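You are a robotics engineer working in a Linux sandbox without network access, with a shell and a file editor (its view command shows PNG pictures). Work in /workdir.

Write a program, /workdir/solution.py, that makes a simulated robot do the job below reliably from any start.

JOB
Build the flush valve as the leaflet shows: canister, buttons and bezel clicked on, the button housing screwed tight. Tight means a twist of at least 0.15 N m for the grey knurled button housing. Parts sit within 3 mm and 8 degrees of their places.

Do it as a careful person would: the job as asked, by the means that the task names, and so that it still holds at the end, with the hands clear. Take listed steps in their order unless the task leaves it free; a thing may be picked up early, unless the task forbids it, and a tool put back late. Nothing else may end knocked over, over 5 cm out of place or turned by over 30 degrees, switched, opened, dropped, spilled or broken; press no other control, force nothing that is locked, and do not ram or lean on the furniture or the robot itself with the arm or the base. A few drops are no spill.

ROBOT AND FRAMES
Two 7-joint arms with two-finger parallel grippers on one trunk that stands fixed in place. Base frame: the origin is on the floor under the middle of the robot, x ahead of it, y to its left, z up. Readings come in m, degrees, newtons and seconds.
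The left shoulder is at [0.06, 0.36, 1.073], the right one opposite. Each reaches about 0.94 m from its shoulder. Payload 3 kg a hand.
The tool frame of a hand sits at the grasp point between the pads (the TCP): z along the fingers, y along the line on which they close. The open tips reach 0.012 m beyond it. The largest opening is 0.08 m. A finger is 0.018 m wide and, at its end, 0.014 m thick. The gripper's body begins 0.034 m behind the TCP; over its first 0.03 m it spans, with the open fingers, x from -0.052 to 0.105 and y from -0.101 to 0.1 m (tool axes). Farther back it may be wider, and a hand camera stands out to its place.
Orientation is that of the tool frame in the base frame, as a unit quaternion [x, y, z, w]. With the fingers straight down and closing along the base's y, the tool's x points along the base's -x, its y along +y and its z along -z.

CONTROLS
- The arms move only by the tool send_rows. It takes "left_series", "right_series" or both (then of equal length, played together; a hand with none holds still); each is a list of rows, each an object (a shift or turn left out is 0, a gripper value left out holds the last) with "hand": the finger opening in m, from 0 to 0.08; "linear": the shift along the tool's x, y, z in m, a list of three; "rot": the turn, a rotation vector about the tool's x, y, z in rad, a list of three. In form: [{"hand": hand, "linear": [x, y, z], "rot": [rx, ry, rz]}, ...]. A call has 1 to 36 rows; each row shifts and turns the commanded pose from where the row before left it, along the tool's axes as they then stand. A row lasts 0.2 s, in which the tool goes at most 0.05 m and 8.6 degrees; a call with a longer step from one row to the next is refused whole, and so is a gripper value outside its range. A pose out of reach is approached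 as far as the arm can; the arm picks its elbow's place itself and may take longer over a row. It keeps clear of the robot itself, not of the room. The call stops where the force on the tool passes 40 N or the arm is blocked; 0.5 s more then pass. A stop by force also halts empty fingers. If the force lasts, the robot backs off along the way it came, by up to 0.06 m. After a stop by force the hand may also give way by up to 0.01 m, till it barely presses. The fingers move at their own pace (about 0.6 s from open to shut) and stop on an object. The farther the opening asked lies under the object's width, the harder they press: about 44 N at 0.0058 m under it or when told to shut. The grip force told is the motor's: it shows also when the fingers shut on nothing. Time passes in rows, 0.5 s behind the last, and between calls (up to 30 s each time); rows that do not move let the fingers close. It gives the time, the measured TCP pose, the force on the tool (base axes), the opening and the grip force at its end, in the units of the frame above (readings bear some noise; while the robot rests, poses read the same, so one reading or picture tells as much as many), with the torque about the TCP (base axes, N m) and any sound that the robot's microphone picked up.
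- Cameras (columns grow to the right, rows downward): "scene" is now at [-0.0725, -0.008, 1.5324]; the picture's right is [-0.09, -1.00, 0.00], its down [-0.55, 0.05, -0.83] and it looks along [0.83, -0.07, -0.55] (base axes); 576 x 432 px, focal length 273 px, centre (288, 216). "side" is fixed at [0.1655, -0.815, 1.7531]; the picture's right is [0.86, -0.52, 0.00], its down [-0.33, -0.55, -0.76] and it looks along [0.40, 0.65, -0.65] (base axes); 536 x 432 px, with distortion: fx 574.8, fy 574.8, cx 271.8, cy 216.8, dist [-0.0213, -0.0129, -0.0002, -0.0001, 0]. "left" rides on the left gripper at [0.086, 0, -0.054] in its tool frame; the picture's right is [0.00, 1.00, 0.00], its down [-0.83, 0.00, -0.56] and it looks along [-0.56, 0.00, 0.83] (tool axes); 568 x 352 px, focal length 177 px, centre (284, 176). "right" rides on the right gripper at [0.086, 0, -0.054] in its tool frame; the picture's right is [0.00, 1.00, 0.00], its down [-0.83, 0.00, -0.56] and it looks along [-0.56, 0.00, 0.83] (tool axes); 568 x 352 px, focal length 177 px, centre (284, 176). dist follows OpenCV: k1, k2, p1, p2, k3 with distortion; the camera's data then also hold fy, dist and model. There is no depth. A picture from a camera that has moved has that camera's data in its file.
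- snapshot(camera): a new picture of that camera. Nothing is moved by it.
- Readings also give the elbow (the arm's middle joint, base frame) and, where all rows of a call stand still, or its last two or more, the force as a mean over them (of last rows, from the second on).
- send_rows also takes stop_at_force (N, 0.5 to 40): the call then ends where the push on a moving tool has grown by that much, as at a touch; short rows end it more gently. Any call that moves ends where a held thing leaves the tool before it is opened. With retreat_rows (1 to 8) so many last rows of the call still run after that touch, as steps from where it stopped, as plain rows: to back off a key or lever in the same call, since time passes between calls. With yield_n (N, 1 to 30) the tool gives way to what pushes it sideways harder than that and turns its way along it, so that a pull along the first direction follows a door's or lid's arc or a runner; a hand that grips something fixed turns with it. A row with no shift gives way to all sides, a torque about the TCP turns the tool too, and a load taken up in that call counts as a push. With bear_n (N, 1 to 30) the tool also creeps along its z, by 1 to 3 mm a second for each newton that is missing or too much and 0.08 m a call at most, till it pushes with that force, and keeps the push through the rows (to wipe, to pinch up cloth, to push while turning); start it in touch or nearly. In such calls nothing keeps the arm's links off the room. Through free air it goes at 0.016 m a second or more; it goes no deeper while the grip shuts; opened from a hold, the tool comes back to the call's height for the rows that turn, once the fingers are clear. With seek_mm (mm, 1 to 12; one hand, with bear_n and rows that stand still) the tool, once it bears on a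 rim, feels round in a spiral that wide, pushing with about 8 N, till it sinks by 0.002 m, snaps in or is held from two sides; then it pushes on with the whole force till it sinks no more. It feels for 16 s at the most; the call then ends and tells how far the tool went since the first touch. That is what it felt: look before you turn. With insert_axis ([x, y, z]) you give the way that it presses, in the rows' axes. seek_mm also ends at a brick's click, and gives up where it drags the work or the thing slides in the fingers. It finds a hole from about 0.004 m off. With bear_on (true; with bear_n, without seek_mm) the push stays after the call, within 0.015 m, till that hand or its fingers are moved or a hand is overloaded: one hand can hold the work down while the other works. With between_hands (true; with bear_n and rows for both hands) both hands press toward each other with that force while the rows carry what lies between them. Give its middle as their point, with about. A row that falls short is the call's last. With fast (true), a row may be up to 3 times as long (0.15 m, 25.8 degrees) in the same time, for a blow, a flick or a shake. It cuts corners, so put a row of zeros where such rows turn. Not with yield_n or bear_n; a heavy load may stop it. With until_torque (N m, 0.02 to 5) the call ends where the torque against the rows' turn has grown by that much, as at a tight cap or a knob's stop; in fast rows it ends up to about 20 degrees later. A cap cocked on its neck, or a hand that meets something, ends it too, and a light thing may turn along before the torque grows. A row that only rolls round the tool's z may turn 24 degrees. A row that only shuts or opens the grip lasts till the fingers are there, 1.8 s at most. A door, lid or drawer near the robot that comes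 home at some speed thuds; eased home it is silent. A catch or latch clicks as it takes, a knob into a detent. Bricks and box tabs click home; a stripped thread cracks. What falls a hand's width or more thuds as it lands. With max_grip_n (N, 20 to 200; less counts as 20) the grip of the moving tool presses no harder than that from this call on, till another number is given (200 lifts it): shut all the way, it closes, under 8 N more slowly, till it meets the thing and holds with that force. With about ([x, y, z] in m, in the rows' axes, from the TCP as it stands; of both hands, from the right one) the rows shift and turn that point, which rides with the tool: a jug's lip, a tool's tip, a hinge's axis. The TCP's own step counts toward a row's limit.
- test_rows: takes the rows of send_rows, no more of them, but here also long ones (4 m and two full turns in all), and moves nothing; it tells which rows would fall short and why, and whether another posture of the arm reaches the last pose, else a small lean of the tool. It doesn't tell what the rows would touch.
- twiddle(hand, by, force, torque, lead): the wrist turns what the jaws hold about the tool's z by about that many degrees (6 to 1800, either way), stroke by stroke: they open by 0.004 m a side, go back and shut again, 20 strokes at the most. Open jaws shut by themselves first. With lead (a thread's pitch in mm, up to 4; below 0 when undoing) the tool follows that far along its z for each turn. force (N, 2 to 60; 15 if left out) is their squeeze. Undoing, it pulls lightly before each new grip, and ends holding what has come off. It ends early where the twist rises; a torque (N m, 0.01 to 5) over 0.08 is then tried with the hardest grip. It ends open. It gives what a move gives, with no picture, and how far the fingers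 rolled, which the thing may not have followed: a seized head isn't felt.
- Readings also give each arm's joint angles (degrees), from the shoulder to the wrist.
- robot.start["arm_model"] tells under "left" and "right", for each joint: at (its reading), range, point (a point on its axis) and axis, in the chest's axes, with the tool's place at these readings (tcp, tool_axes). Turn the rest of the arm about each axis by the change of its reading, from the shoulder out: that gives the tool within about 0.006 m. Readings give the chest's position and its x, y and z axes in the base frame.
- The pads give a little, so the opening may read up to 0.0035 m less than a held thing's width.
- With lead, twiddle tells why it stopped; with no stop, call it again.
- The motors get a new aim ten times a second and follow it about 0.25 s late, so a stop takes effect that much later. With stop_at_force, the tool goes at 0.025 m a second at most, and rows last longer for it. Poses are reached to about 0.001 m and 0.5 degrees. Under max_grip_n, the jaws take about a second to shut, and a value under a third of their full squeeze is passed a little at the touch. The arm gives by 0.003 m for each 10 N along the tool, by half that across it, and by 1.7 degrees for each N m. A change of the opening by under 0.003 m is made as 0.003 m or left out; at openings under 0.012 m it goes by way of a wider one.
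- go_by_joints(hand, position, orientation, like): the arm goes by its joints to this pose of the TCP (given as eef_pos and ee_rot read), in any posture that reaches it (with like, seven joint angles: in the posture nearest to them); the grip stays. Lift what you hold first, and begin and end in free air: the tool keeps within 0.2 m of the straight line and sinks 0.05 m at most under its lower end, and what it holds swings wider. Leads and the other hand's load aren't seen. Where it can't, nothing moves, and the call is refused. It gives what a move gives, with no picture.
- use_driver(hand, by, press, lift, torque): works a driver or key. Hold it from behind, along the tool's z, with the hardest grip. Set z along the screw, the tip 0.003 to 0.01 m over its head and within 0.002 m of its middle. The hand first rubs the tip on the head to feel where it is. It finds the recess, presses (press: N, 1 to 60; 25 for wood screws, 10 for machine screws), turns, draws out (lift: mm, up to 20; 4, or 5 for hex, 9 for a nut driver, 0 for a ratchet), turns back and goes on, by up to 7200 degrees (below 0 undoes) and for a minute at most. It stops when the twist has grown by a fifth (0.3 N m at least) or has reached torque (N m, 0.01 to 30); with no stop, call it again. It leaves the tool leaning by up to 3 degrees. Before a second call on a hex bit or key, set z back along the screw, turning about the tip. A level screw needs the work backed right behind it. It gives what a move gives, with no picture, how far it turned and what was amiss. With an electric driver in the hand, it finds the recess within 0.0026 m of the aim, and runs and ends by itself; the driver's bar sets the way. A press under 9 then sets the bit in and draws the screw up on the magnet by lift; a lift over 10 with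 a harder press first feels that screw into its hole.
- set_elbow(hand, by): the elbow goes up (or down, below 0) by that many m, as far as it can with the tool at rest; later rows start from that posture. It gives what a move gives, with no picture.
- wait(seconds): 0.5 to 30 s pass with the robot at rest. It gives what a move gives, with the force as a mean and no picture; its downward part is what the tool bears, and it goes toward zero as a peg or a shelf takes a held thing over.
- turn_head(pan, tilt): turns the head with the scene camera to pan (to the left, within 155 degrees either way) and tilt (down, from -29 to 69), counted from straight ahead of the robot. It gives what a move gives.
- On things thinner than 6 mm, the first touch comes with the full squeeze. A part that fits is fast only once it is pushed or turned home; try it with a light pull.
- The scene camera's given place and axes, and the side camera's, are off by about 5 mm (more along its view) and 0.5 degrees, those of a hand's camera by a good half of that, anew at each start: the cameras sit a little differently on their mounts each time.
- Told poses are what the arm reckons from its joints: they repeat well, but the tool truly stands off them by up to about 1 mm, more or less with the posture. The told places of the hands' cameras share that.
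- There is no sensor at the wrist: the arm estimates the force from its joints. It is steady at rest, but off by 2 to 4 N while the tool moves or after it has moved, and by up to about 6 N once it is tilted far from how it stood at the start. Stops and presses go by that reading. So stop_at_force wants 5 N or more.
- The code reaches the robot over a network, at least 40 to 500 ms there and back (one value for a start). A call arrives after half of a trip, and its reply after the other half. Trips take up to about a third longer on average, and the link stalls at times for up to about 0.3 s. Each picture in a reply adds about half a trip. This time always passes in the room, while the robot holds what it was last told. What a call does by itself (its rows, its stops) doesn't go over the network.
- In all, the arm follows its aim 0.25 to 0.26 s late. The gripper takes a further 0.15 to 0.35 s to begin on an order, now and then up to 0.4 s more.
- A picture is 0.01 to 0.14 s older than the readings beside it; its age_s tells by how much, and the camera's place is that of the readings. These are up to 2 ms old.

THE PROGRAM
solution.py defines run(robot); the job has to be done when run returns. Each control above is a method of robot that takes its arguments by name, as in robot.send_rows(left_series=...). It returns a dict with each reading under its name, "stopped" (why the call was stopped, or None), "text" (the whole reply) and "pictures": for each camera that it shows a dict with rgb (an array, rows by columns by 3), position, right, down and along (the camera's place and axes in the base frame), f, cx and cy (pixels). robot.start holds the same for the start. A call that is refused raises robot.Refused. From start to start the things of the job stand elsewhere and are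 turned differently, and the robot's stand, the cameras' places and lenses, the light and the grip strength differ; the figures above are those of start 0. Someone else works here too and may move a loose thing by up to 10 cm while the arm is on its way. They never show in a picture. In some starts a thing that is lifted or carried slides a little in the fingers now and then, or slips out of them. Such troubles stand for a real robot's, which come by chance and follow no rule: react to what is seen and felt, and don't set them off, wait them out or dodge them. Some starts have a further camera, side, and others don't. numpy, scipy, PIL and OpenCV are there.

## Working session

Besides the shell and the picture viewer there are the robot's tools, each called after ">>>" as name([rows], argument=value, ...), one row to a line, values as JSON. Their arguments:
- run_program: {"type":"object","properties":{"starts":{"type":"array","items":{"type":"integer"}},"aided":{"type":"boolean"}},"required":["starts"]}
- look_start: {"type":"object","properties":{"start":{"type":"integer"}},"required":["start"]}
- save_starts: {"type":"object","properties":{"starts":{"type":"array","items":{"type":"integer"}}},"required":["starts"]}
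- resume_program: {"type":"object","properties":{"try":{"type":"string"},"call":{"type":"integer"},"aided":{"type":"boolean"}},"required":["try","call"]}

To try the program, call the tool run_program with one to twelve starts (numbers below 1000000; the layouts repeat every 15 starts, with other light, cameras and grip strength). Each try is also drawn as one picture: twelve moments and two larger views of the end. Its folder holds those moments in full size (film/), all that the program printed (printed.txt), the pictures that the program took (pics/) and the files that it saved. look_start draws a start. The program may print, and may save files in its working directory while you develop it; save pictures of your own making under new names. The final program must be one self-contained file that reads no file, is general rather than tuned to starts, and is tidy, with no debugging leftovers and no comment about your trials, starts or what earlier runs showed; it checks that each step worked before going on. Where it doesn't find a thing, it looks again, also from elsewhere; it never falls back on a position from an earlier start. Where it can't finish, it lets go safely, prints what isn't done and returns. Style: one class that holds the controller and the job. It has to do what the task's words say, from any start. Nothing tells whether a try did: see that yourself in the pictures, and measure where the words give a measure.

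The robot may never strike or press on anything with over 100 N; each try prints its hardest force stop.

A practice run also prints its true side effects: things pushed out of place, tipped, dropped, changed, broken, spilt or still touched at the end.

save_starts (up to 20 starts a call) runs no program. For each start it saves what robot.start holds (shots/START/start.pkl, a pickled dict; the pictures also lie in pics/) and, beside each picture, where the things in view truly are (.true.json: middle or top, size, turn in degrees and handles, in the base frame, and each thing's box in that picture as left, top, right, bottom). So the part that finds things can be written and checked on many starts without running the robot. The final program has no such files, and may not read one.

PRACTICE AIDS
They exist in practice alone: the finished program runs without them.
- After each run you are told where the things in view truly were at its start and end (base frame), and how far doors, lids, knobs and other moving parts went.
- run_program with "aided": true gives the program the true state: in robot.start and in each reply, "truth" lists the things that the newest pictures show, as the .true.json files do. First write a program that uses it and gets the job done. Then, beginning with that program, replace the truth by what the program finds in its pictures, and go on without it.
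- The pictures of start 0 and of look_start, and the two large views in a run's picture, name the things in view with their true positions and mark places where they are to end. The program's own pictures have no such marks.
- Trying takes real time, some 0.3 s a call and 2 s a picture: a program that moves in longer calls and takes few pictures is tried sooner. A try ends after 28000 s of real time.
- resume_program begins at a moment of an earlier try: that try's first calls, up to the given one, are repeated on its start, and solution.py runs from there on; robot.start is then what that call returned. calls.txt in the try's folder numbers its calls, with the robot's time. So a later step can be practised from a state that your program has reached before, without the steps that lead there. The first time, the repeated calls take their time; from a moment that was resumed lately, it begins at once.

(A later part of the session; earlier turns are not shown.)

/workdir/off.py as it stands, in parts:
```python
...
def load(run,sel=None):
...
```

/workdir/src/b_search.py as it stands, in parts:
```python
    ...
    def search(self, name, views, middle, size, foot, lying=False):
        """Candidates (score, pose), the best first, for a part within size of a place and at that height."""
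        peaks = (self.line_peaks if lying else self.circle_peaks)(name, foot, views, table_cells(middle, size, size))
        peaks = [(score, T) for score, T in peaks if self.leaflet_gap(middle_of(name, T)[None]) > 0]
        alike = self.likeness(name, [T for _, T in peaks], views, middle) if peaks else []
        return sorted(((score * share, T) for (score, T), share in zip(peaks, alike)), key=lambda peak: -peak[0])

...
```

```bash
cd /workdir && cat > /tmp/t7.py <<'EOF'
import pickle,re,glob
for d in sorted(glob.glob('runs/01[679]*')+glob.glob('runs/02[02]*')):
    try: D=pickle.load(open(d+'/trace.pkl','rb'))
    except Exception: continue
    T=[x for x in D['trace'] if x[1]!='fit']; out=[]; pend=None
    def desc(x):
        n,c,kw,t,tr=x; h='left' if 'left_series' in kw else 'right'
        g=lambda k:(re.search(h+k+r': (.*)',t) or [0,''])[1]
        k='bear%g'%kw['bear_n'] if 'bear_n' in kw else 'stop%.0f'%kw['stop_at_force'] if 'stop_at_force' in kw else 'rows%s'%kw.get(h+'_series')
        return '%d %s F%s w%s'%(n,k,g('_contact_force').replace(' ',''),g('_gripper_width')[2:])
    for x in T:
        hd=(re.search('heard: (.*)',x[3]) or [0,''])[1]
        for s in hd.split(', '):
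            if s=='pop': pend=x; out.append('\n   POP '+desc(x))
            elif s=='snap' and pend is not None: out.append(' -> SNAP '+desc(x)); pend=None
    if out: print(d[5:],''.join(out))
EOF
python /tmp/t7.py
```

```text
017_start105 
   POP 251 bear8 F[0.6,-2.1,7.3] w0474 -> SNAP 254 rows3 F[0.0,-0.5,-0.8] w0605
   POP 270 bear8 F[1.7,-0.3,8.2] w0474 -> SNAP 273 rows3 F[0.2,-0.8,-0.6] w0603
   POP 438 stop18 F[-0.3,0.9,3.3] w0545
017_start111 
   POP 243 bear8 F[0.7,0.9,7.5] w0473 -> SNAP 247 rows3 F[0.9,1.6,-1.5] w0602
   POP 261 bear8 F[1.9,-0.2,8.7] w0473 -> SNAP 264 rows3 F[0.4,2.4,-0.6] w0605
017_start114 
   POP 260 bear8 F[1.6,-0.1,8.6] w0474 -> SNAP 264 rows3 F[1.8,0.6,-0.4] w0604
   POP 280 bear8 F[1.7,1.3,8.5] w0474 -> SNAP 282 rows3 F[0.0,0.0,0.3] w0604
   POP 310 rows3 F[2.9,-1.0,5.1] w0472 -> SNAP 312 rows3 F[1.5,0.8,1.2] w0602
017_start118 
   POP 229 bear8 F[0.6,0.0,6.9] w0473 -> SNAP 232 rows3 F[0.8,0.1,-0.8] w0602
   POP 246 bear8 F[-1.2,1.3,9.0] w0473 -> SNAP 249 rows3 F[0.0,0.7,-0.1] w0602
019_start120 
   POP 265 bear8 F[-0.8,-1.1,7.4] w0474 -> SNAP 269 rows3 F[0.8,-1.0,0.7] w0604
019_start122 
   POP 271 bear8 F[1.0,-2.1,7.8] w0474 -> SNAP 275 rows3 F[1.8,-0.8,-2.9] w0603
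019_start123 
   POP 247 bear8 F[0.1,1.9,7.8] w0475 -> SNAP 249 rows3 F[0.3,1.5,-0.2] w0603
019_start124 
   POP 310 stop10 F[-1.4,0.7,5.5] w0473 -> SNAP 315 rows3 F[-0.2,-1.3,0.1] w0602
   POP 329 bear8 F[-2.2,0.7,8.0] w0473 -> SNAP 333 rows3 F[0.5,-0.8,0.4] w0602
019_start126 
   POP 305 bear8 F[0.6,-0.7,7.8] w0473 -> SNAP 308 rows3 F[0.9,0.9,-0.9] w0603
019_start127 
   POP 293 bear8 F[-4.6,0.3,8.3] w0471 -> SNAP 297 rows3 F[-1.7,-2.7,0.5] w0601
019_start129 
   POP 264 bear8 F[-0.3,-0.8,7.5] w0475 -> SNAP 266 rows3 F[-0.2,-0.6,0.0] w0605
   POP 282 bear8 F[0.4,-0.5,9.1] w0473 -> SNAP 285 rows3 F[0.4,-1.6,1.2] w0605
022_start141 
   POP 314 bear8 F[0.7,2.7,7.6] w0475 -> SNAP 317 rows3 F[1.9,0.6,-1.3] w0605
   POP 635 stop14 F[-1.7,-0.5,-0.7] w0227 -> SNAP 636 stop21 F[-1.8,-0.3,-0.3] w0227
022_start142 
   POP 484 stop18 F[1.6,1.1,1.5] w0546 -> SNAP 485 stop25 F[2.1,-0.3,3.3] w0546
022_start145 
   POP 281 bear8 F[-0.4,1.6,7.7] w0477 -> SNAP 319 bear28 F[-0.7,1.5,26.6] w0474
022_start147 
   POP 497 stop18 F[2.4,-0.6,3.8] w0536
022_start148 
   POP 262 bear8 F[-0.1,0.9,7.1] w0473 -> SNAP 265 rows3 F[-1.4,1.8,-1.3] w0603
```

```bash
cd /workdir && wc -l src/*.py && cat mk.sh && cat src/a_head.py
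```

```text
  387 src/a_head.py
  296 src/b_robot.py
  232 src/b_search.py
  483 src/c_job.py
   75 src/dev.py
    8 src/x1.py
   11 src/x2.py
   12 src/x3.py
   24 src/x4.py
    9 src/x5.py
   19 src/x6.py
 1556 total
#!/bin/bash
# mk.sh xfile [state.pkl]
cd /workdir/src; cat [a-c]_*.py dev.py > ../solution.py
if [ -n "$2" ]; then echo "BLOB='$(base64 -w0 /workdir/$2)'" >> ../solution.py; fi
cat $1.py >> ../solution.py; python -m py_compile ../solution.py
"""Builds the dual flush valve of the leaflet with two arms and their hand cameras."""
from collections import namedtuple
from functools import lru_cache, partial
from itertools import product
from types import SimpleNamespace

import cv2
import numpy as np
from scipy.spatial.transform import Rotation

MM = 0.001
TABLE = 0.74
UP = np.array([0.0, 0.0, 1.0])
HANDS = ('left', 'right')

# The robot. SENSE is the sign of the last joint's turn when the hand turns left.
SHOULDER = {'left': np.array([0.06, 0.36, 1.073]), 'right': np.array([0.06, -0.36, 1.073])}
SENSE = {'left': 1, 'right': -1}
UPPER_ARM, FOREARM, FOREARM_SKEW, WRIST_BACK, WRIST_SIDE = 0.3265, 0.3925, 0.211, 0.207, 0.088
FINGERS_DOWN = np.diag([-1.0, 1.0, -1.0])
CAMERA_PLACE = np.array([0.086, 0.0, -0.054])
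CAMERA_AXES = Rotation.from_matrix([[0, -0.8274, -0.5616], [1, 0, 0], [0, -0.5616, 0.8274]]).as_matrix()

# Parts as upright cylinders in mm: x, y, radius (below 0: a bore), foot, top, and the edges
# that show well in a picture (t: top rim, b: bottom rim, s: the two sides).
SHAPES = {
    'seat': [(0, 0, 46.3, 0, 11.5, 't'), (0, 0, 31.2, 11, 35.3, 'ts'), (0, 0, 7.9, 35, 83, 'ts'),
             (0, 0, 6.1, 83, 84.8, 't'), (58, 0, 19, 0, 50.7, 'ts'), (58, 0, -15.6, 20, 50.7, 't')],
    'washer': [(0, 0, 23, 0, 6, 'tb'), (0, 0, -9, 0, 6, 't')],
    'tube': [(0, 0, 23.3, 0, 3.5, 'tb'), (0, 0, 11.3, 3.5, 104, 'ts'), (0, 0, -9, 0, 104, '')],
    'float': [(0, 0, 22.5, 0, 31.5, 'tsb'), (0, 0, -12.4, 0, 31.5, 't')],
    'ring': [(0, 0, 18.8, 0, 9.5, 't'), (0, 0, -12.8, 0, 9.5, 't')],
    'canister': [(0, 0, 28.8, 0, 85, 'tsb'), (0, 0, 16.5, 85, 111.5, 'ts'), (0, 0, -12.3, 0, 111.5, 't')],
    'pipe': [(0, 0, 15, 0, 125, 'tsb'), (0, 0, -11.5, 0, 125, 't')],
    'brace': [(-29, 0, 22.6, 0, 10, 't'), (29, 0, 22.6, 0, 10, 't'), (-15, 0, 22.5, 0, 10, ''),
              (0, 0, 22.5, 0, 10, ''), (15, 0, 22.5, 0, 10, ''), (-29, 0, -16.9, 0, 10, 't'),
              (29, 0, -16.9, 0, 10, 't')],
    'housing': [(0, 0, 27.4, 0, 24, 'sb'), (0, 0, 24, 24, 40, 'ts'), (-9.5, 0, -6.8, 25, 40, 't'),
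                (13.5, 0, -5.3, 25, 40, 't'), (0, 0, -17, 0, 11, '')],
    'green rod': [(0, 0, 4.7, 0, 30, 'ts')],
    'blue rod': [(0, 0, 6.2, 0, 30, 'ts')],
    'small button': [(0, 0, 8.0, 0, 17.3, 't'), (0, 0, 3, 17, 18, 't')],
    'large button': [(0, 0, 11.4, 0, 17.3, 't'), (0, 0, 4.5, 17, 18, 't')],
    'bezel': [(0, 0, 27.2, 0, 33, 't'), (-9.5, 0, -12.3, 0, 33, 't'), (13.5, 0, -9, 0, 33, 't'),
              (0, 0, -24.3, 0, 15.5, '')],
    'board': [(x, 0, 30, 0, 8, '') for x in range(-75, 76, 25)]
             + [(-70, 0, 6, 8, 28, ''), (-15, 0, 10, 8, 18, ''), (25, 0, 8, 8, 18, ''), (70, 0, 11, 8, 35, '')],
}
CYLINDERS = {name: np.array([c[:5] for c in shape], float) * MM for name, shape in SHAPES.items()}

# Colours against the table's: the logs of red over green, of blue over green and of the brightness.
COLOURS = {
    'seat': (-0.07, 0.11, 0.1), 'washer': (1.43, -0.16, -1.3), 'tube': (-0.05, 0.11, -1.5),
    'float': (0.03, -1.36, -0.25), 'ring': (-0.07, 0.12, -0.1), 'canister': (-0.75, 0.85, -1.05),
    'pipe': (-0.06, 0.11, 0.1), 'brace': (0.59, -0.85, -0.55), 'housing': (-0.1, 0.19, 0.05),
    'green rod': (-0.85, -0.7, -1.2), 'blue rod': (-0.65, 0.85, -1.05), 'small button': (-0.09, 0.1, -0.1),
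    'large button': (-0.08, 0.16, 0.0), 'bezel': (-0.08, 0.11, -0.3),
}
# The parts that come on the board: how far along it, and how high they stand (mm).
ON_BOARD = {'washer': (-70, 18), 'blue rod': (-15, 8), 'green rod': (25, 8), 'pipe': (70, 8)}
# How far the top end dips, in degrees, when a part lies on its side.
DIPS = {'tube': 6.8, 'housing': 11}
CELL = 0.002
# A lead to a lost thing: its score, where it points, and the poses that it gives.
Lead = namedtuple('Lead', 'score place poses')
LIKELY, SURE = 0.52, 0.66
HALF = {'left': (0.75, 0.19), 'right': (0.75, -0.19)}

# The steps of the leaflet, in mm, N and degrees. mate: the part that takes it; place: its foot on that
# part; entry: how far above that place it first meets something; width, grip: the pads' distance and
# least height on it; floor: how far the fingertips may go down; push: the force for threading it on;
# click: the force that clicks it home; symmetry: the turn after which it fits again (0: any).
Step = namedtuple('Step', 'mate place entry width grip floor push click symmetry')
STEPS = {
    'seat': Step(None, (0, 0, 0), 0, 16, 74, 36, 8, 0, 360),
    'washer': Step('seat', (0, 0, 36), 49, 46, 5, -10, 6, 0, 0),
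    'tube': Step('seat', (0, 0, 42), 43, 22.6, 92, 0, 10, 0, 0),
    'float': Step('tube', (0, 0, 4), 100, 44.8, 25, 0, 8, 0, 0),
    'ring': Step('tube', (0, 0, 36), 68, 37.2, 0, 0, 7, 0, 0),
    'canister': Step('tube', (0, 0, -6), 110, 33, 102, 85, 12, 28, 0),
    'pipe': Step('seat', (58, 0, 22), 28, 30, 114, 0, 12, 0, 0),
    'brace': Step('canister', (29, 0, 85), 27, 45, 0, 0, 8, 0, 180),
    'housing': Step('canister', (0, 0, 101), 11, 48, 0, 23, 10, 0, 360),
    'green rod': Step('housing', (13.5, 0, 24), 16, 9.5, 29, 0, 8, 0, 0),
    'blue rod': Step('housing', (-9.5, 0, 24), 16, 12.5, 29, 0, 8, 0, 0),
    'small button': Step('housing', (13.5, 0, 45), 9, 16.5, 0, 0, 11, 14, 0),
    'large button': Step('housing', (-9.5, 0, 45), 9, 24, 0, 0, 11, 14, 0),
    'bezel': Step('housing', (0, 0, 24.5), 38.5, 54.5, 24, 0, 9, 18, 360),
}
PLAY = 0.012
THREAD_TURN, TIGHT = 750, 0.26
NUDGES = [r * MM * np.array([np.cos(a), np.sin(a), 0]) for r, count in ((0, 1), (0.7, 4), (1.4, 6))
          for a in np.arange(count) * 2 * np.pi / count + r]


def pose(p, R=None):
    """The 4 x 4 matrix of a place and a turn."""
    T = np.eye(4)
    T[:3, 3] = p
    if R is not None:
        T[:3, :3] = R
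    return T


def apply(T, points):
    return np.asarray(points) @ T[:3, :3].T + T[:3, 3]


def invert(T):
    return pose(-T[:3, :3].T @ T[:3, 3], T[:3, :3].T)


def shifted(T, by):
    return pose(T[:3, 3] + by, T[:3, :3])


def turn(rotvec):
    return Rotation.from_rotvec(rotvec).as_matrix()


def yawed(degrees):
    return turn(UP * np.radians(degrees))


def yaw_of(T):
    return np.degrees(np.arctan2(T[1, 0], T[0, 0]))


def tilt_of(T):
    return np.degrees(np.arccos(np.clip(T[2, 2], -1, 1)))


def heading_along(T):
    """Where the top end of a lying part points."""
    return np.degrees(np.arctan2(T[1, 2], T[0, 2]))


def toppled(T):
    return tilt_of(T) > 45


def askew(T):
    return tilt_of(T) > 5


def difference(A, B):
    """How far two poses are apart, a radian counting as 0.1 m."""
    return np.linalg.norm((A - B)[:3, 3]) + 0.1 * Rotation.from_matrix(A[:3, :3] @ B[:3, :3].T).magnitude()


def wrap(degrees, period=360):
    return (degrees + period / 2) % period - period / 2


def hand_axes(heading, pitch=0.0):
    """Fingers down, the camera looking along the heading, the tips leaning that way by pitch."""
    return yawed(heading) @ turn([0, -np.radians(pitch), 0]) @ FINGERS_DOWN


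def bearing(hand, p):
    return np.degrees(np.arctan2(p[1] - SHOULDER[hand][1], p[0] - SHOULDER[hand][0]))


def lean_of(T):
    """The least turn that takes the fingers from straight down to where they point, as a rotation vector."""
    axis = np.cross(T[:3, 2], UP)
    return axis / (np.linalg.norm(axis) + 1e-9) * np.radians(180 - tilt_of(T))


def wrist_roll(hand, T):
    """About what the last joint would read at this tool pose without the lean."""
    across = turn(-lean_of(T)) @ T[:3, 1]
    return wrap(SENSE[hand] * (np.degrees(np.arctan2(-across[0], across[1])) - bearing(hand, T[:3, 3])) + 45) - 45


def heading_of(hand, T):
    """The hand's heading, counted the way round that the last joint permits."""
    return bearing(hand, T[:3, 3]) + SENSE[hand] * wrist_roll(hand, T)


def posture(hand, T):
    """With the elbow up: how far the arm could still stretch, the wrist's place and its three joint angles."""
    fingers = T[:3, 2]
    flange = T[:3, 3] - WRIST_BACK * fingers
    forearm = flange - SHOULDER[hand]
    for _ in range(3):
        side = forearm - (forearm @ fingers) * fingers
        side /= np.linalg.norm(side) + 1e-9
        wrist = flange - WRIST_SIDE * side
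        span = np.linalg.norm(wrist - SHOULDER[hand])
        bend = np.arccos(min((FOREARM ** 2 + span ** 2 - UPPER_ARM ** 2) / (2 * FOREARM * span), 1))
        dip = np.arcsin((SHOULDER[hand] - wrist)[2] / span) + bend + FOREARM_SKEW
        out, across, _ = yawed(bearing(hand, wrist)).T
        forearm = np.cos(dip) * out - np.sin(dip) * UP
    hinge = np.cross(side, fingers)
    angles = np.degrees([np.arctan2(np.cross(across, hinge) @ forearm, across @ hinge), np.arccos(forearm @ fingers),
                         SENSE[hand] * np.arctan2(np.cross(T[:3, 1], hinge) @ fingers, T[:3, 1] @ hinge)])
    return SimpleNamespace(spare=UPPER_ARM + FOREARM - span, wrist=wrist, twist=abs(angles[0]), bend=angles[1],
                           roll=wrap(angles[2] + 45) - 45)


def spare_reach(hand, T):
    return posture(hand, T).spare


def within_reach(hand, T):
    """The pose, drawn toward the shoulder if the arm would be stretched out there."""
    arm = posture(hand, T)
    inward = (SHOULDER[hand] - arm.wrist) * [1, 1, 0]
    return shifted(T, inward / np.linalg.norm(inward) * max(0.005 - arm.spare, 0))


def grid(xs, ys, zs):
    return np.stack(np.meshgrid(xs, ys, zs), -1).reshape(-1, 3)


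def table_cells(middle, depth, width):
    """A map of points on the table, reaching that far from the middle along x and y."""
    xs, ys = middle[0] + np.arange(-depth, depth, CELL), middle[1] + np.arange(-width, width, CELL)
    return grid(xs, ys, [TABLE]).reshape(len(ys), len(xs), 3)


def gripper_points(opening):
    """Points on the fingers, the body and the camera, in the tool frame."""
    finger = np.vstack([grid([-9, -3, 3, 9], [0, 7, 14], [12, 3, -6]),
                        grid([-10.5, 0, 10.5], [2, 11, 20], [-15]),
                        grid([-10.5, 0, 10.5], [2, 14, 26], [-26])]) * MM + [0, opening / 2, 0]
    body = np.vstack([grid(np.linspace(-52, 36, 9), np.linspace(-101, 101, 19), [-34]),
                      grid([-52, 36], np.linspace(-101, 101, 11), [-55, -80, -105]),
                      grid(np.linspace(47, 105, 6), np.linspace(-30, 30, 6), [-34]),
                      grid([105], np.linspace(-30, 30, 5), [-50, -65, -80]),
                      grid([-60, 60], [-45, 0, 45], [-130, -170, -210])]) * MM
    return np.vstack([finger, finger * [1, -1, 1], body])


def inside_gripper(points, opening):
    x, y, z = np.abs(points[..., 0]), np.abs(points[..., 1]) - opening / 2, points[..., 2]
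    finger = (x < 0.0115) & (z < 0.0135) & (y > -0.002) & (y < 0.016 + 0.3 * (0.012 - z))
    return finger | ((z < -0.032) & (x < 0.03))


def middle_of(name, T):
    return apply(T, UP * height_of(name) / 2)


def lowest(name, T):
    return apply(T, hull_points(name))[:, 2].min()


def lying_pose(name, p, heading):
    """A part that lies on its side with its middle over p, its top end pointing along the heading."""
    R = yawed(heading) @ turn([0, np.radians(90 + DIPS.get(name, 0)), 0])
    return pose(p - R[:, 2] * [1, 1, 0] * height_of(name) / 2 - UP * lowest(name, pose(np.zeros(3), R)), R)


def jolted(name, T, dice):
    """The pose shifted and turned about the part's foot or middle by chance, and brought down again."""
    shift, *swing = dice.choice([(2, 4, 4), (4, 10, 10), (6, 25, 25), (3, 0, 15), (3, 0, 90)])
    pivot = apply(T, UP * height_of(name) * dice.choice([0, 0.5, 0.5]))
    moved = pose(pivot + dice.normal(0, shift * MM, 3), turn(dice.normal(0, np.radians(swing)[[0, 0, 1]]))) @ shifted(T, -pivot)
    return shifted(moved, UP * (dice.choice([max(lowest(name, T), TABLE), TABLE]) - lowest(name, moved)))


def apart(name, T, things):
    """Whether a part could be there without overlapping any of the things."""
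    p = middle_of(name, T)[:2]
    return all(np.linalg.norm(middle_of(other, W)[:2] - p) > 0.8 * (CYLINDERS[name][0, 2] + CYLINDERS[other][0, 2])
               and np.linalg.norm(apply(W, CYLINDERS[other][:, :3] * [1, 1, 0])[:, :2] - p, axis=1).min() > 0.015
               for other, W in things.items() if other not in (name, 'board'))


def touches(name, points, margin):
    """Whether any of the points, given in the part's frame, comes within the margin of its outside."""
    return any(np.any((np.hypot(points[:, 0] - x, points[:, 1] - y) < r + margin)
                      & (points[:, 2] > foot - margin) & (points[:, 2] < top + margin))
               for x, y, r, foot, top in CYLINDERS[name])


def inside_part(name, points):
    """Which points, given in the part's frame, lie in its material."""
    solid = np.zeros(points.shape[:-1], bool)
    for x, y, r, foot, top in CYLINDERS[name]:
        within = (points[..., 0] - x) ** 2 + (points[..., 1] - y) ** 2 < (r - 0.15 * MM) ** 2
        slack = 0.05 * MM if r < 0 else -0.05 * MM
        within &= (points[..., 2] > foot - abs(slack)) & (points[..., 2] < top + slack)
        solid = solid | within if r > 0 else solid & ~within
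    return solid


def height_of(name):
    return CYLINDERS[name][:, 4].max()


def radius_of(name):
    c = CYLINDERS[name]
    return (np.hypot(c[:, 0], c[:, 1]) + c[:, 2]).max()


@lru_cache
def hull_points(name):
    """Points on the rims of a part, in its frame."""
    a = np.radians(np.arange(0, 360, 30))
    return np.vstack([np.c_[x + r * np.cos(a), y + r * np.sin(a), np.full(12, z)]
                      for x, y, r, foot, top in CYLINDERS[name] if r > 0 for z in (foot, top)])


@lru_cache
def core_points(name):
    """Points spread through the upper half of a part's material, in its frame."""
    across = np.linspace(-1, 1, 25) * radius_of(name)
    points = grid(across, across, np.linspace(0.5, 0.95, 4) * height_of(name))
    points = points[inside_part(name, points)]
    return points[np.linspace(0, len(points) - 1, 80).astype(int)]


def outline(name, eye, lying):
    """Points and tangents of a part's edges as seen from eye, all in the part's frame."""
    points, tangents, outside = [], [], []
    for (x, y, r, foot, top), (*_, edges) in zip(CYLINDERS[name], SHAPES[name]):
        edges = 'tb' + 's' * int(r > 0) if lying else edges
        count = int(np.clip(abs(r) / MM * 3.5, 20, 64))
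        a = (np.arange(count) + 0.3) * 2 * np.pi / count
        rings = [(a, np.full(count, z), dz) for z, dz, e in ((foot, 1, 'b'), (top, -1, 't')) if e in edges]
        away = np.hypot(eye[0] - x, eye[1] - y)
        if 's' in edges and away > 1.05 * r:
            z = np.linspace(foot, top, int(np.clip((top - foot) / MM / 2, 8, 30)) + 2)[1:-1]
            toward = np.arctan2(eye[1] - y, eye[0] - x)
            rings += [(np.full(len(z), toward + side * np.arccos(r / away)), z, 0) for side in (-1, 1)]
        for a, z, dz in rings:
            radial = np.c_[np.cos(a), np.sin(a), 0 * a]
            points.append(np.c_[x + 0 * z, y + 0 * z, z] + abs(r) * radial)
            tangents.append(np.cross(UP, radial) if dz else np.tile(UP, (len(z), 1)))
            outside.append(points[-1] + (np.sign(r) * radial + dz * UP) * 0.3 * MM)
    real = ~inside_part(name, np.vstack(outside))
    return np.vstack(points)[real], np.vstack(tangents)[real]


def edge_offsets(image, pixels, normals, window):
    """How far along each normal the best edge within the window lies, and its contrast."""
    s = np.arange(-window - 1, window + 1.01, 0.25)
    along = normals[:, ::-1] * [1, -1]
    profile = 0
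    for side in (-1, 0, 1):
        at = (pixels[:, None] + normals[:, None] * s[:, None] + side * along[:, None]).astype(np.float32)
        profile = profile + cv2.remap(image, at[..., 0], at[..., 1], cv2.INTER_CUBIC) / 3
    slope, s = np.linalg.norm(profile[:, 4:] - profile[:, :-4], axis=2), s[2:-2]
    peaks = slope[:, 1:-1] * ((slope[:, 1:-1] >= slope[:, :-2]) & (slope[:, 1:-1] > slope[:, 2:]))
    i = np.arange(len(pixels))
    j = (np.sqrt(peaks) * np.exp(-(s[1:-1] / window) ** 2)).argmax(1) + 1
    a, b, c = slope[i, j - 1], slope[i, j], slope[i, j + 1]
    return s[j] + np.clip(0.125 * (a - c) / np.minimum(a - 2 * b + c, -1e-6), -0.25, 0.25), peaks[i, j - 1]


def edge_strength(image):
    """Near 1 on a clear edge and near 0 on a plain surface."""
    slope = sum(cv2.Sobel(image, -1, *order) ** 2 for order in ((1, 0), (0, 1))).sum(2) / 64
    return slope / (slope + 36)


def ring_support(field, radius):
    """For each cell of an edge field: how well edges follow a circle round it, and how much of that is seen."""
    cells = int(radius / CELL) + 3
    x, y = np.meshgrid(*[np.arange(-cells, cells + 1)] * 2)
    ring = np.exp(-(np.hypot(x, y) - radius / CELL) ** 2)
    angle = 2 * np.arctan2(y, x)
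    cosine, sine, seen = (cv2.filter2D(layer, -1, np.float32(ring * wave / ring.sum()))
                          for layer, wave in zip(field, (np.cos(angle), np.sin(angle), 1)))
    return cosine + sine, seen


def side_view(name, heading):
    """A filter for the outline of a lying part from above: positive on its ends, negative on its sides."""
    cells = int(np.hypot(height_of(name) / 2, radius_of(name)) / CELL) + 4
    x, y = np.meshgrid(*[np.arange(-cells, cells + 1) * CELL] * 2)
    along, across = np.moveaxis(np.stack([x, y], -1) @ yawed(heading)[:2, :2], -1, 0)
    along, across, lines = along + height_of(name) / 2, np.abs(across), 0
    for _, _, r, foot, top in CYLINDERS[name][CYLINDERS[name][:, 2] > 0]:
        lines = lines - np.exp(-((across - 1.06 * r) / (CELL + 0.05 * r)) ** 2) * ((along > foot) & (along < top))
        lines = lines + sum(np.exp(-((along - end) / (CELL + 0.1 * r)) ** 2) for end in (foot, top)) * (across < r) / 2
    return np.float32(lines / np.abs(lines).sum())


def peaks_of(scores, count):
    """The best local peaks in a stack of score maps, as (score, layer, row, column)."""
    best = cv2.GaussianBlur(scores.max(0), (0, 0), 1)
    cells = np.argwhere((best == cv2.dilate(best, np.ones((7, 7)))) & (best > 0.1))
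    return sorted(((best[i, j], scores[:, i, j].argmax(), i, j) for i, j in cells), reverse=True)[:count]
```

```bash
cd /workdir && cat src/b_robot.py
```

```text
class Trouble(Exception):
    """A step did not work."""


class ValveBuilder:
    def __init__(self, robot):
        self.robot = robot
        self.reading = dict(robot.start)
        self.clicks = 0
        self.aim = {hand: self.read_pose(hand) for hand in HANDS}
        self.offset = {hand: np.zeros(3) for hand in HANDS}
        self.mount = {hand: pose(CAMERA_PLACE, CAMERA_AXES) for hand in HANDS}
        self.held = {hand: None for hand in HANDS}
        self.world = {}
        self.leaflet = None
        self.built = []
        self.lost = {}
        self.home = None
        self.turned = 0.0
        self.attempt = 0
        self.dice = np.random.default_rng(0)

    # ------------------------------------------------------------------ moving

    def call(self, control, **arguments):
        """Uses a control, counts the clicks that are heard, and notices when a part leaves the fingers."""
        reply = getattr(self.robot, control)(**arguments)
        self.reading.update(reply)
        self.note(control, arguments, reply)
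        heard = reply.get('heard') or ''
        self.clicks += heard.count('snap') - heard.count('pop')
        for hand, held in self.held.items():
            if held and (self.opening(hand) < held.width - 0.006 or 'left the tool' in (reply['stopped'] or '')):
                self.aim[hand], self.held[hand] = self.read_pose(hand), None
                self.world[held.name] = self.tool(hand) @ held.pose
                raise self.missing(held.name, f'the {held.name} slipped out of the fingers')
        return reply

    def missing(self, name, why):
        """Notes that a part has to be looked for, and gives the trouble to raise."""
        if name in self.built:
            self.lost['seat'] = self.world['seat'][:3, 3]
        else:
            self.lost[name] = middle_of(name, self.world.pop(name))
        return Trouble(why)

    def read_pose(self, hand):
        R = Rotation.from_quat(self.reading[hand + '_ee_rot']).as_matrix()
        return pose(self.reading[hand + '_eef_pos'], R)

    def tool(self, hand):
        """The measured tool pose, in the frame that this hand's camera reports in."""
        return shifted(self.read_pose(hand), self.offset[hand])

    def opening(self, hand):
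        return self.reading[hand + '_gripper_width']

    def push(self, hand):
        """The upward force on the tool."""
        return self.reading[hand + '_contact_force'][2]

    def path(self, hand, start, goal, step):
        """Evenly spaced poses from start to goal, the wrist going round the way that it can."""
        first, last = heading_of(hand, start), heading_of(hand, goal)
        lean, swing, shift = lean_of(start), lean_of(goal) - lean_of(start), goal[:3, 3] - start[:3, 3]
        angle = abs(last - first) + np.degrees(np.linalg.norm(swing))
        count = int(max(1, np.ceil(np.linalg.norm(shift) / step), np.ceil(angle / 8)))
        return [pose(start[:3, 3] + s * shift, turn(lean + s * swing) @ hand_axes(first + s * (last - first)))
                for s in np.arange(1, count + 1) / count]

    def move(self, hand, *goals, step=0.04, opening=None, rest=1, **options):
        """Takes the tool through the goals on straight lines. Returns why it stopped, or None."""
        poses = [self.aim[hand]]
        for goal in goals:
            poses += self.path(hand, poses[-1], shifted(goal, -self.offset[hand]), step)
            poses += poses[-1:]
        poses = poses[:-1] + poses[-1:] * rest
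        poses[1:] = [within_reach(hand, T) for T in poses[1:]]
        rows = []
        for before, after in zip(poses, poses[1:]):
            change = invert(before) @ after
            rows.append({'linear': change[:3, 3].tolist(),
                         'rot': Rotation.from_matrix(change[:3, :3]).as_rotvec().tolist()})
        if opening is not None:
            rows[0]['hand'] = float(opening)
        for first in range(0, len(rows), 36):
            stopped = self.call('send_rows', **{hand + '_series': rows[first:first + 36]}, **options)['stopped']
            if stopped:
                self.aim[hand] = self.read_pose(hand)
                return stopped
        miss = invert(poses[-1]) @ self.read_pose(hand)
        shift, swing = miss[:3, 3], Rotation.from_matrix(miss[:3, :3]).as_rotvec()
        size = np.linalg.norm(shift) + 0.1 * np.linalg.norm(swing)
        trust = 0.5 if size < 0.0015 else 1.0
        self.aim[hand] = poses[-1] @ pose(trust * shift, turn(trust * swing))
        return 'it fell short' if size > 0.012 else None

    def go(self, hand, *goals, **options):
        """A move through free air."""
        stopped = self.move(hand, *goals, **options)
        if stopped:
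            raise Trouble(f'the {hand} arm stopped: {stopped}')

    def aimed(self, hand):
        return shifted(self.aim[hand], self.offset[hand])

    def set_fingers(self, hand, opening, **options):
        self.call('send_rows', **{hand + '_series': [{'hand': float(np.clip(opening, 0, 0.08))}, {}, {}]}, **options)

    def clearance(self, points, skip=()):
        """The least gap between these points and the known things, each as a column on the table."""
        gap = 1.0
        for name, T in self.world.items():
            if name in skip or np.linalg.norm(points[:, :2] - T[:2, 3], axis=1).min() > 0.15:
                continue
            for x, y, r, foot, top in CYLINDERS[name]:
                if r > 0:
                    ends = apply(T, [[x, y, foot], [x, y, top]])
                    for end in np.linspace(*ends, 8) + UP * r if askew(T) else ends[1:]:
                        side = np.linalg.norm(points[:, :2] - end[:2], axis=1) - r
                        over = points[:, 2] - end[2]
                        outside = np.hypot(np.maximum(side, 0), np.maximum(over, 0))
                        gap = min(gap, np.where(outside > 0, outside, np.maximum(side, over)).min())
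        return min(gap, self.leaflet_gap(points))

    def leaflet_gap(self, points):
        """The least gap between these points and the leaflet, which leans back on its stand."""
        if self.leaflet is None:
            return 1.0
        x, y, z = apply(invert(self.leaflet), points).T
        return np.maximum.reduce([np.abs(y) - 0.213, 0.342 * z - 0.94 * x, z - 0.265]).min() - 0.005

    def bulk(self, hand, opening=None):
        """Points of the gripper and of what it holds, in the tool frame."""
        points = gripper_points(self.opening(hand) if opening is None else opening)
        held = self.held[hand]
        return np.vstack([points, apply(held.pose, hull_points(held.name))]) if held else points

    def travel(self, hand, goal, opening=None, rest=1):
        """Goes to the goal by way of a height that clears everything between."""
        start = self.aimed(hand)
        points = self.bulk(hand) if opening is None else np.vstack([self.bulk(hand), self.bulk(hand, opening)])

        def room(T):
            return min(self.clearance(apply(T, points)), apply(T, points)[:, 2].min() - TABLE + 0.004)

        def free(a, b, margin):
            return all(room(T) > margin for T in self.path(hand, a, b, 0.015))

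        ends, step = min(room(start), room(goal)), 0.02 if self.held[hand] else 0.04
        if ends > 0.004 and free(start, goal, min(0.015, ends - 0.001)):
            return self.go(hand, goal, step=step, opening=opening, rest=rest)
        for z in np.arange(max(start[2, 3], goal[2, 3]), 1.15, 0.015):
            over = [shifted(T, UP * (z - T[2, 3])) for T in (start, goal)]
            if free(*over, 0.015):
                return self.go(hand, *over, goal, step=step, opening=opening, rest=rest)
        raise Trouble(f'no free way for the {hand} arm')

    def park(self, hand):
        p = SHOULDER[hand] + [0.48, 0.06 * SENSE[hand], -0.08]
        if np.linalg.norm(self.aimed(hand)[:3, 3] - p) > 0.01:
            self.travel(hand, pose(p, hand_axes(bearing(hand, p))), rest=0)

    # ------------------------------------------------------------------ seeing

    def snap(self, hand):
        picture = self.call('snapshot', camera=hand)['pictures'][hand]
        axes = Rotation.from_matrix(np.array([picture[k] for k in ('right', 'down', 'along')]).T).as_matrix()
        tool = pose(picture['position'], axes) @ invert(pose(CAMERA_PLACE, CAMERA_AXES))
        self.offset[hand] += 0.6 * (tool[:3, 3] - self.tool(hand)[:3, 3])
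        view = SimpleNamespace(hand=hand, tool=tool, f=picture['f'], centre=np.array([picture['cx'], picture['cy']]) - 0.5,
                               image=cv2.GaussianBlur(picture['rgb'].astype(np.float32), (0, 0), 0.6))
        view.strength, view.depth = edge_strength(view.image), self.gripper_depth(view, self.opening(hand))
        return view

    def gripper_depth(self, view, opening):
        """For each pixel, how far the camera can see before the gripper is in the way."""
        rows, columns = view.image.shape[:2]
        rays = grid(np.arange(2, columns, 4), np.arange(2, rows, 4), [view.f]) - [*view.centre, 0]
        depths = np.arange(0.02, 0.14, 0.002)
        hits = np.array([inside_gripper(apply(self.mount[view.hand], rays * d / view.f), opening) for d in depths]).T
        depth = np.where(hits.any(1), depths[hits.argmax(1)], 9).reshape(len(range(2, rows, 4)), -1)
        return cv2.erode(cv2.resize(np.float32(depth), (columns, rows), interpolation=cv2.INTER_NEAREST), None)

    def camera(self, view):
        return view.tool @ self.mount[view.hand]

    def project(self, view, points):
        q = apply(invert(self.camera(view)), points)
        return q[..., :2] / np.maximum(q[..., 2:], 1e-3) * view.f + view.centre

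    def in_picture(self, view, points):
        """Which points are in the picture and not behind the gripper."""
        pixels = self.project(view, points)
        size = np.array(view.depth.shape[::-1])
        at = np.clip(pixels, 0, size - 1).round().astype(int)
        camera = self.camera(view)
        return (np.all((pixels > 4) & (pixels < size - 5), axis=-1)
                & ((points - camera[:3, 3]) @ camera[:3, 2] < view.depth[at[..., 1], at[..., 0]]))

    def in_sight(self, view, points, things):
        """Which points are in the picture with none of the things before them."""
        seen = self.in_picture(view, points)
        rays = self.camera(view)[:3, 3] - points
        length = np.linalg.norm(rays, axis=1, keepdims=True)
        steps = np.r_[np.arange(0.7, 8, 0.9), np.arange(8, 40, 2), np.arange(40, 200, 4)] * MM
        trail = points[:, None] + np.minimum(steps / length, 1)[..., None] * rays[:, None]
        for name, T in things.items():
            middle = middle_of(name, T) - points
            along = np.clip((middle * rays).sum(1, keepdims=True) / length ** 2, 0, 1)
            near = seen & (np.linalg.norm(middle - along * rays, axis=1) < radius_of(name) + height_of(name) / 2)
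            if near.any():
                seen[near] = ~inside_part(name, apply(invert(T), trail[near])).any(1)
        return seen

    def things_in(self, view):
        held = self.held[view.hand]
        return {**self.world, held.name: view.tool @ held.pose} if held else dict(self.world)

    def edges_of(self, view, name, placed):
        """The points and tangents of a placed part's edges that this view shows, in the part's frame."""
        T = placed[name]
        points, tangents = outline(name, apply(invert(T), self.camera(view)[:3, 3]), askew(T))
        seen = self.in_sight(view, apply(T, points), {**self.things_in(view), **placed})
        return points[seen], tangents[seen]

    def match(self, view, T, edges, window):
        """For each edge point: its place, its miss in pixels, the contrast, and pixels per m of shift."""
        points = apply(T, edges[0])
        pixels = self.project(view, points)
        tangents = self.project(view, apply(T, edges[0] + 1e-4 * edges[1])) - pixels
        normals = tangents[:, ::-1] * [1, -1] / (np.linalg.norm(tangents, axis=1, keepdims=True) + 1e-9)
        miss, contrast = edge_offsets(view.image, pixels, normals, window)
        camera = self.camera(view)
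        depth = (points - camera[:3, 3]) @ camera[:3, 2]
        slope = np.c_[normals * view.f, -(normals * (pixels - view.centre)).sum(1)] / depth[:, None]
        return points, miss, contrast, slope @ camera[:3, :3].T

    @staticmethod
    def weights(miss, contrast, window):
        return np.clip((contrast - 3) / 15, 0, 1) / (1 + (miss / max(0.35, window / 4)) ** 2) ** 2

    def fit(self, things, views, spread, windows=(5, 3, 2, 1.5, 1.5), in_hand=False):
        """Moves the things as one onto their edges in the views; in_hand: poses are in the tool frame.

        spread: how far off they may be along (mm) and about (degrees) the frame's x, y, z.
        Returns their new poses and the share of their edges that were found there."""
        prior = np.diag(1 / (np.array(spread, float) * np.repeat([MM, np.pi / 180], 3) + 1e-7) ** 2)
        frames = [view.tool if in_hand else np.eye(4) for view in views]
        pivot = np.mean([middle_of(name, T) for name, T in things.items()], axis=0)
        motion, moved, edges, found, total = np.zeros(6), things, {}, 0, 0
        for round_, window in enumerate(windows):
            normal, pull, found, total = prior.copy(), -prior @ motion, 0, 0
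            for k, (view, frame) in enumerate(zip(views, frames)):
                placed = {name: frame @ T for name, T in moved.items()}
                for name, T in placed.items():
                    if round_ % 2 == 0:
                        edges[k, name] = self.edges_of(view, name, placed)
                    if len(edges[k, name][0]):
                        points, miss, contrast, slope = self.match(view, T, edges[k, name], window)
                        lever = np.cross(points - apply(frame, pivot + motion[:3]), slope)
                        jacobian = np.c_[slope @ frame[:3, :3], lever @ frame[:3, :3]]
                        weighted = jacobian.T * self.weights(miss, contrast, window)
                        normal, pull = normal + weighted @ jacobian, pull + weighted @ miss
                        found += ((np.abs(miss) < 0.7) & (contrast > 5)).sum()
                        total += len(miss)
            motion += np.linalg.solve(normal, pull)
            change = pose(pivot + motion[:3], turn(motion[3:])) @ pose(-pivot)
            moved = {name: change @ T for name, T in things.items()}
        return moved, found / max(total, 20)

    def calibrate(self, hand, views, names, windows=(4, 3, 2, 1.5, 1.5)):
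        """Refines the camera's mount together with the places of the named parts."""
        count = 6 + 3 * len(names)
        prior = np.diag(1 / np.r_[[5 * MM] * 3, [0.008] * 3, [3 * MM, 3 * MM, 0.05] * len(names)] ** 2)
        for window in windows:
            normal, pull = prior.copy(), np.zeros(count)
            for k, name in enumerate(names):
                T = self.world[name]
                for view in views:
                    edge = self.edges_of(view, name, {name: T})
                    if len(edge[0]):
                        points, miss, contrast, slope = self.match(view, T, edge, window)
                        jacobian = np.zeros((len(miss), count))
                        jacobian[:, :3] = -slope @ view.tool[:3, :3]
                        jacobian[:, 3:6] = -np.cross(points - self.camera(view)[:3, 3], slope) @ view.tool[:3, :3]
                        jacobian[:, 6 + 3 * k:9 + 3 * k] = np.c_[slope[:, :2], np.cross(points - T[:3, 3], slope)[:, 2]]
                        weighted = jacobian.T * self.weights(miss, contrast, window)
                        normal, pull = normal + weighted @ jacobian, pull + weighted @ miss
            change = np.linalg.solve(normal, pull)
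            mount = self.mount[hand]
            self.mount[hand] = pose(mount[:3, 3] + change[:3], turn(change[3:6]) @ mount[:3, :3])
            for name, (dx, dy, angle) in zip(names, change[6:].reshape(-1, 3)):
                T = self.world[name]
                self.world[name] = pose(T[:3, 3] + [dx, dy, 0], turn(UP * angle) @ T[:3, :3])
```

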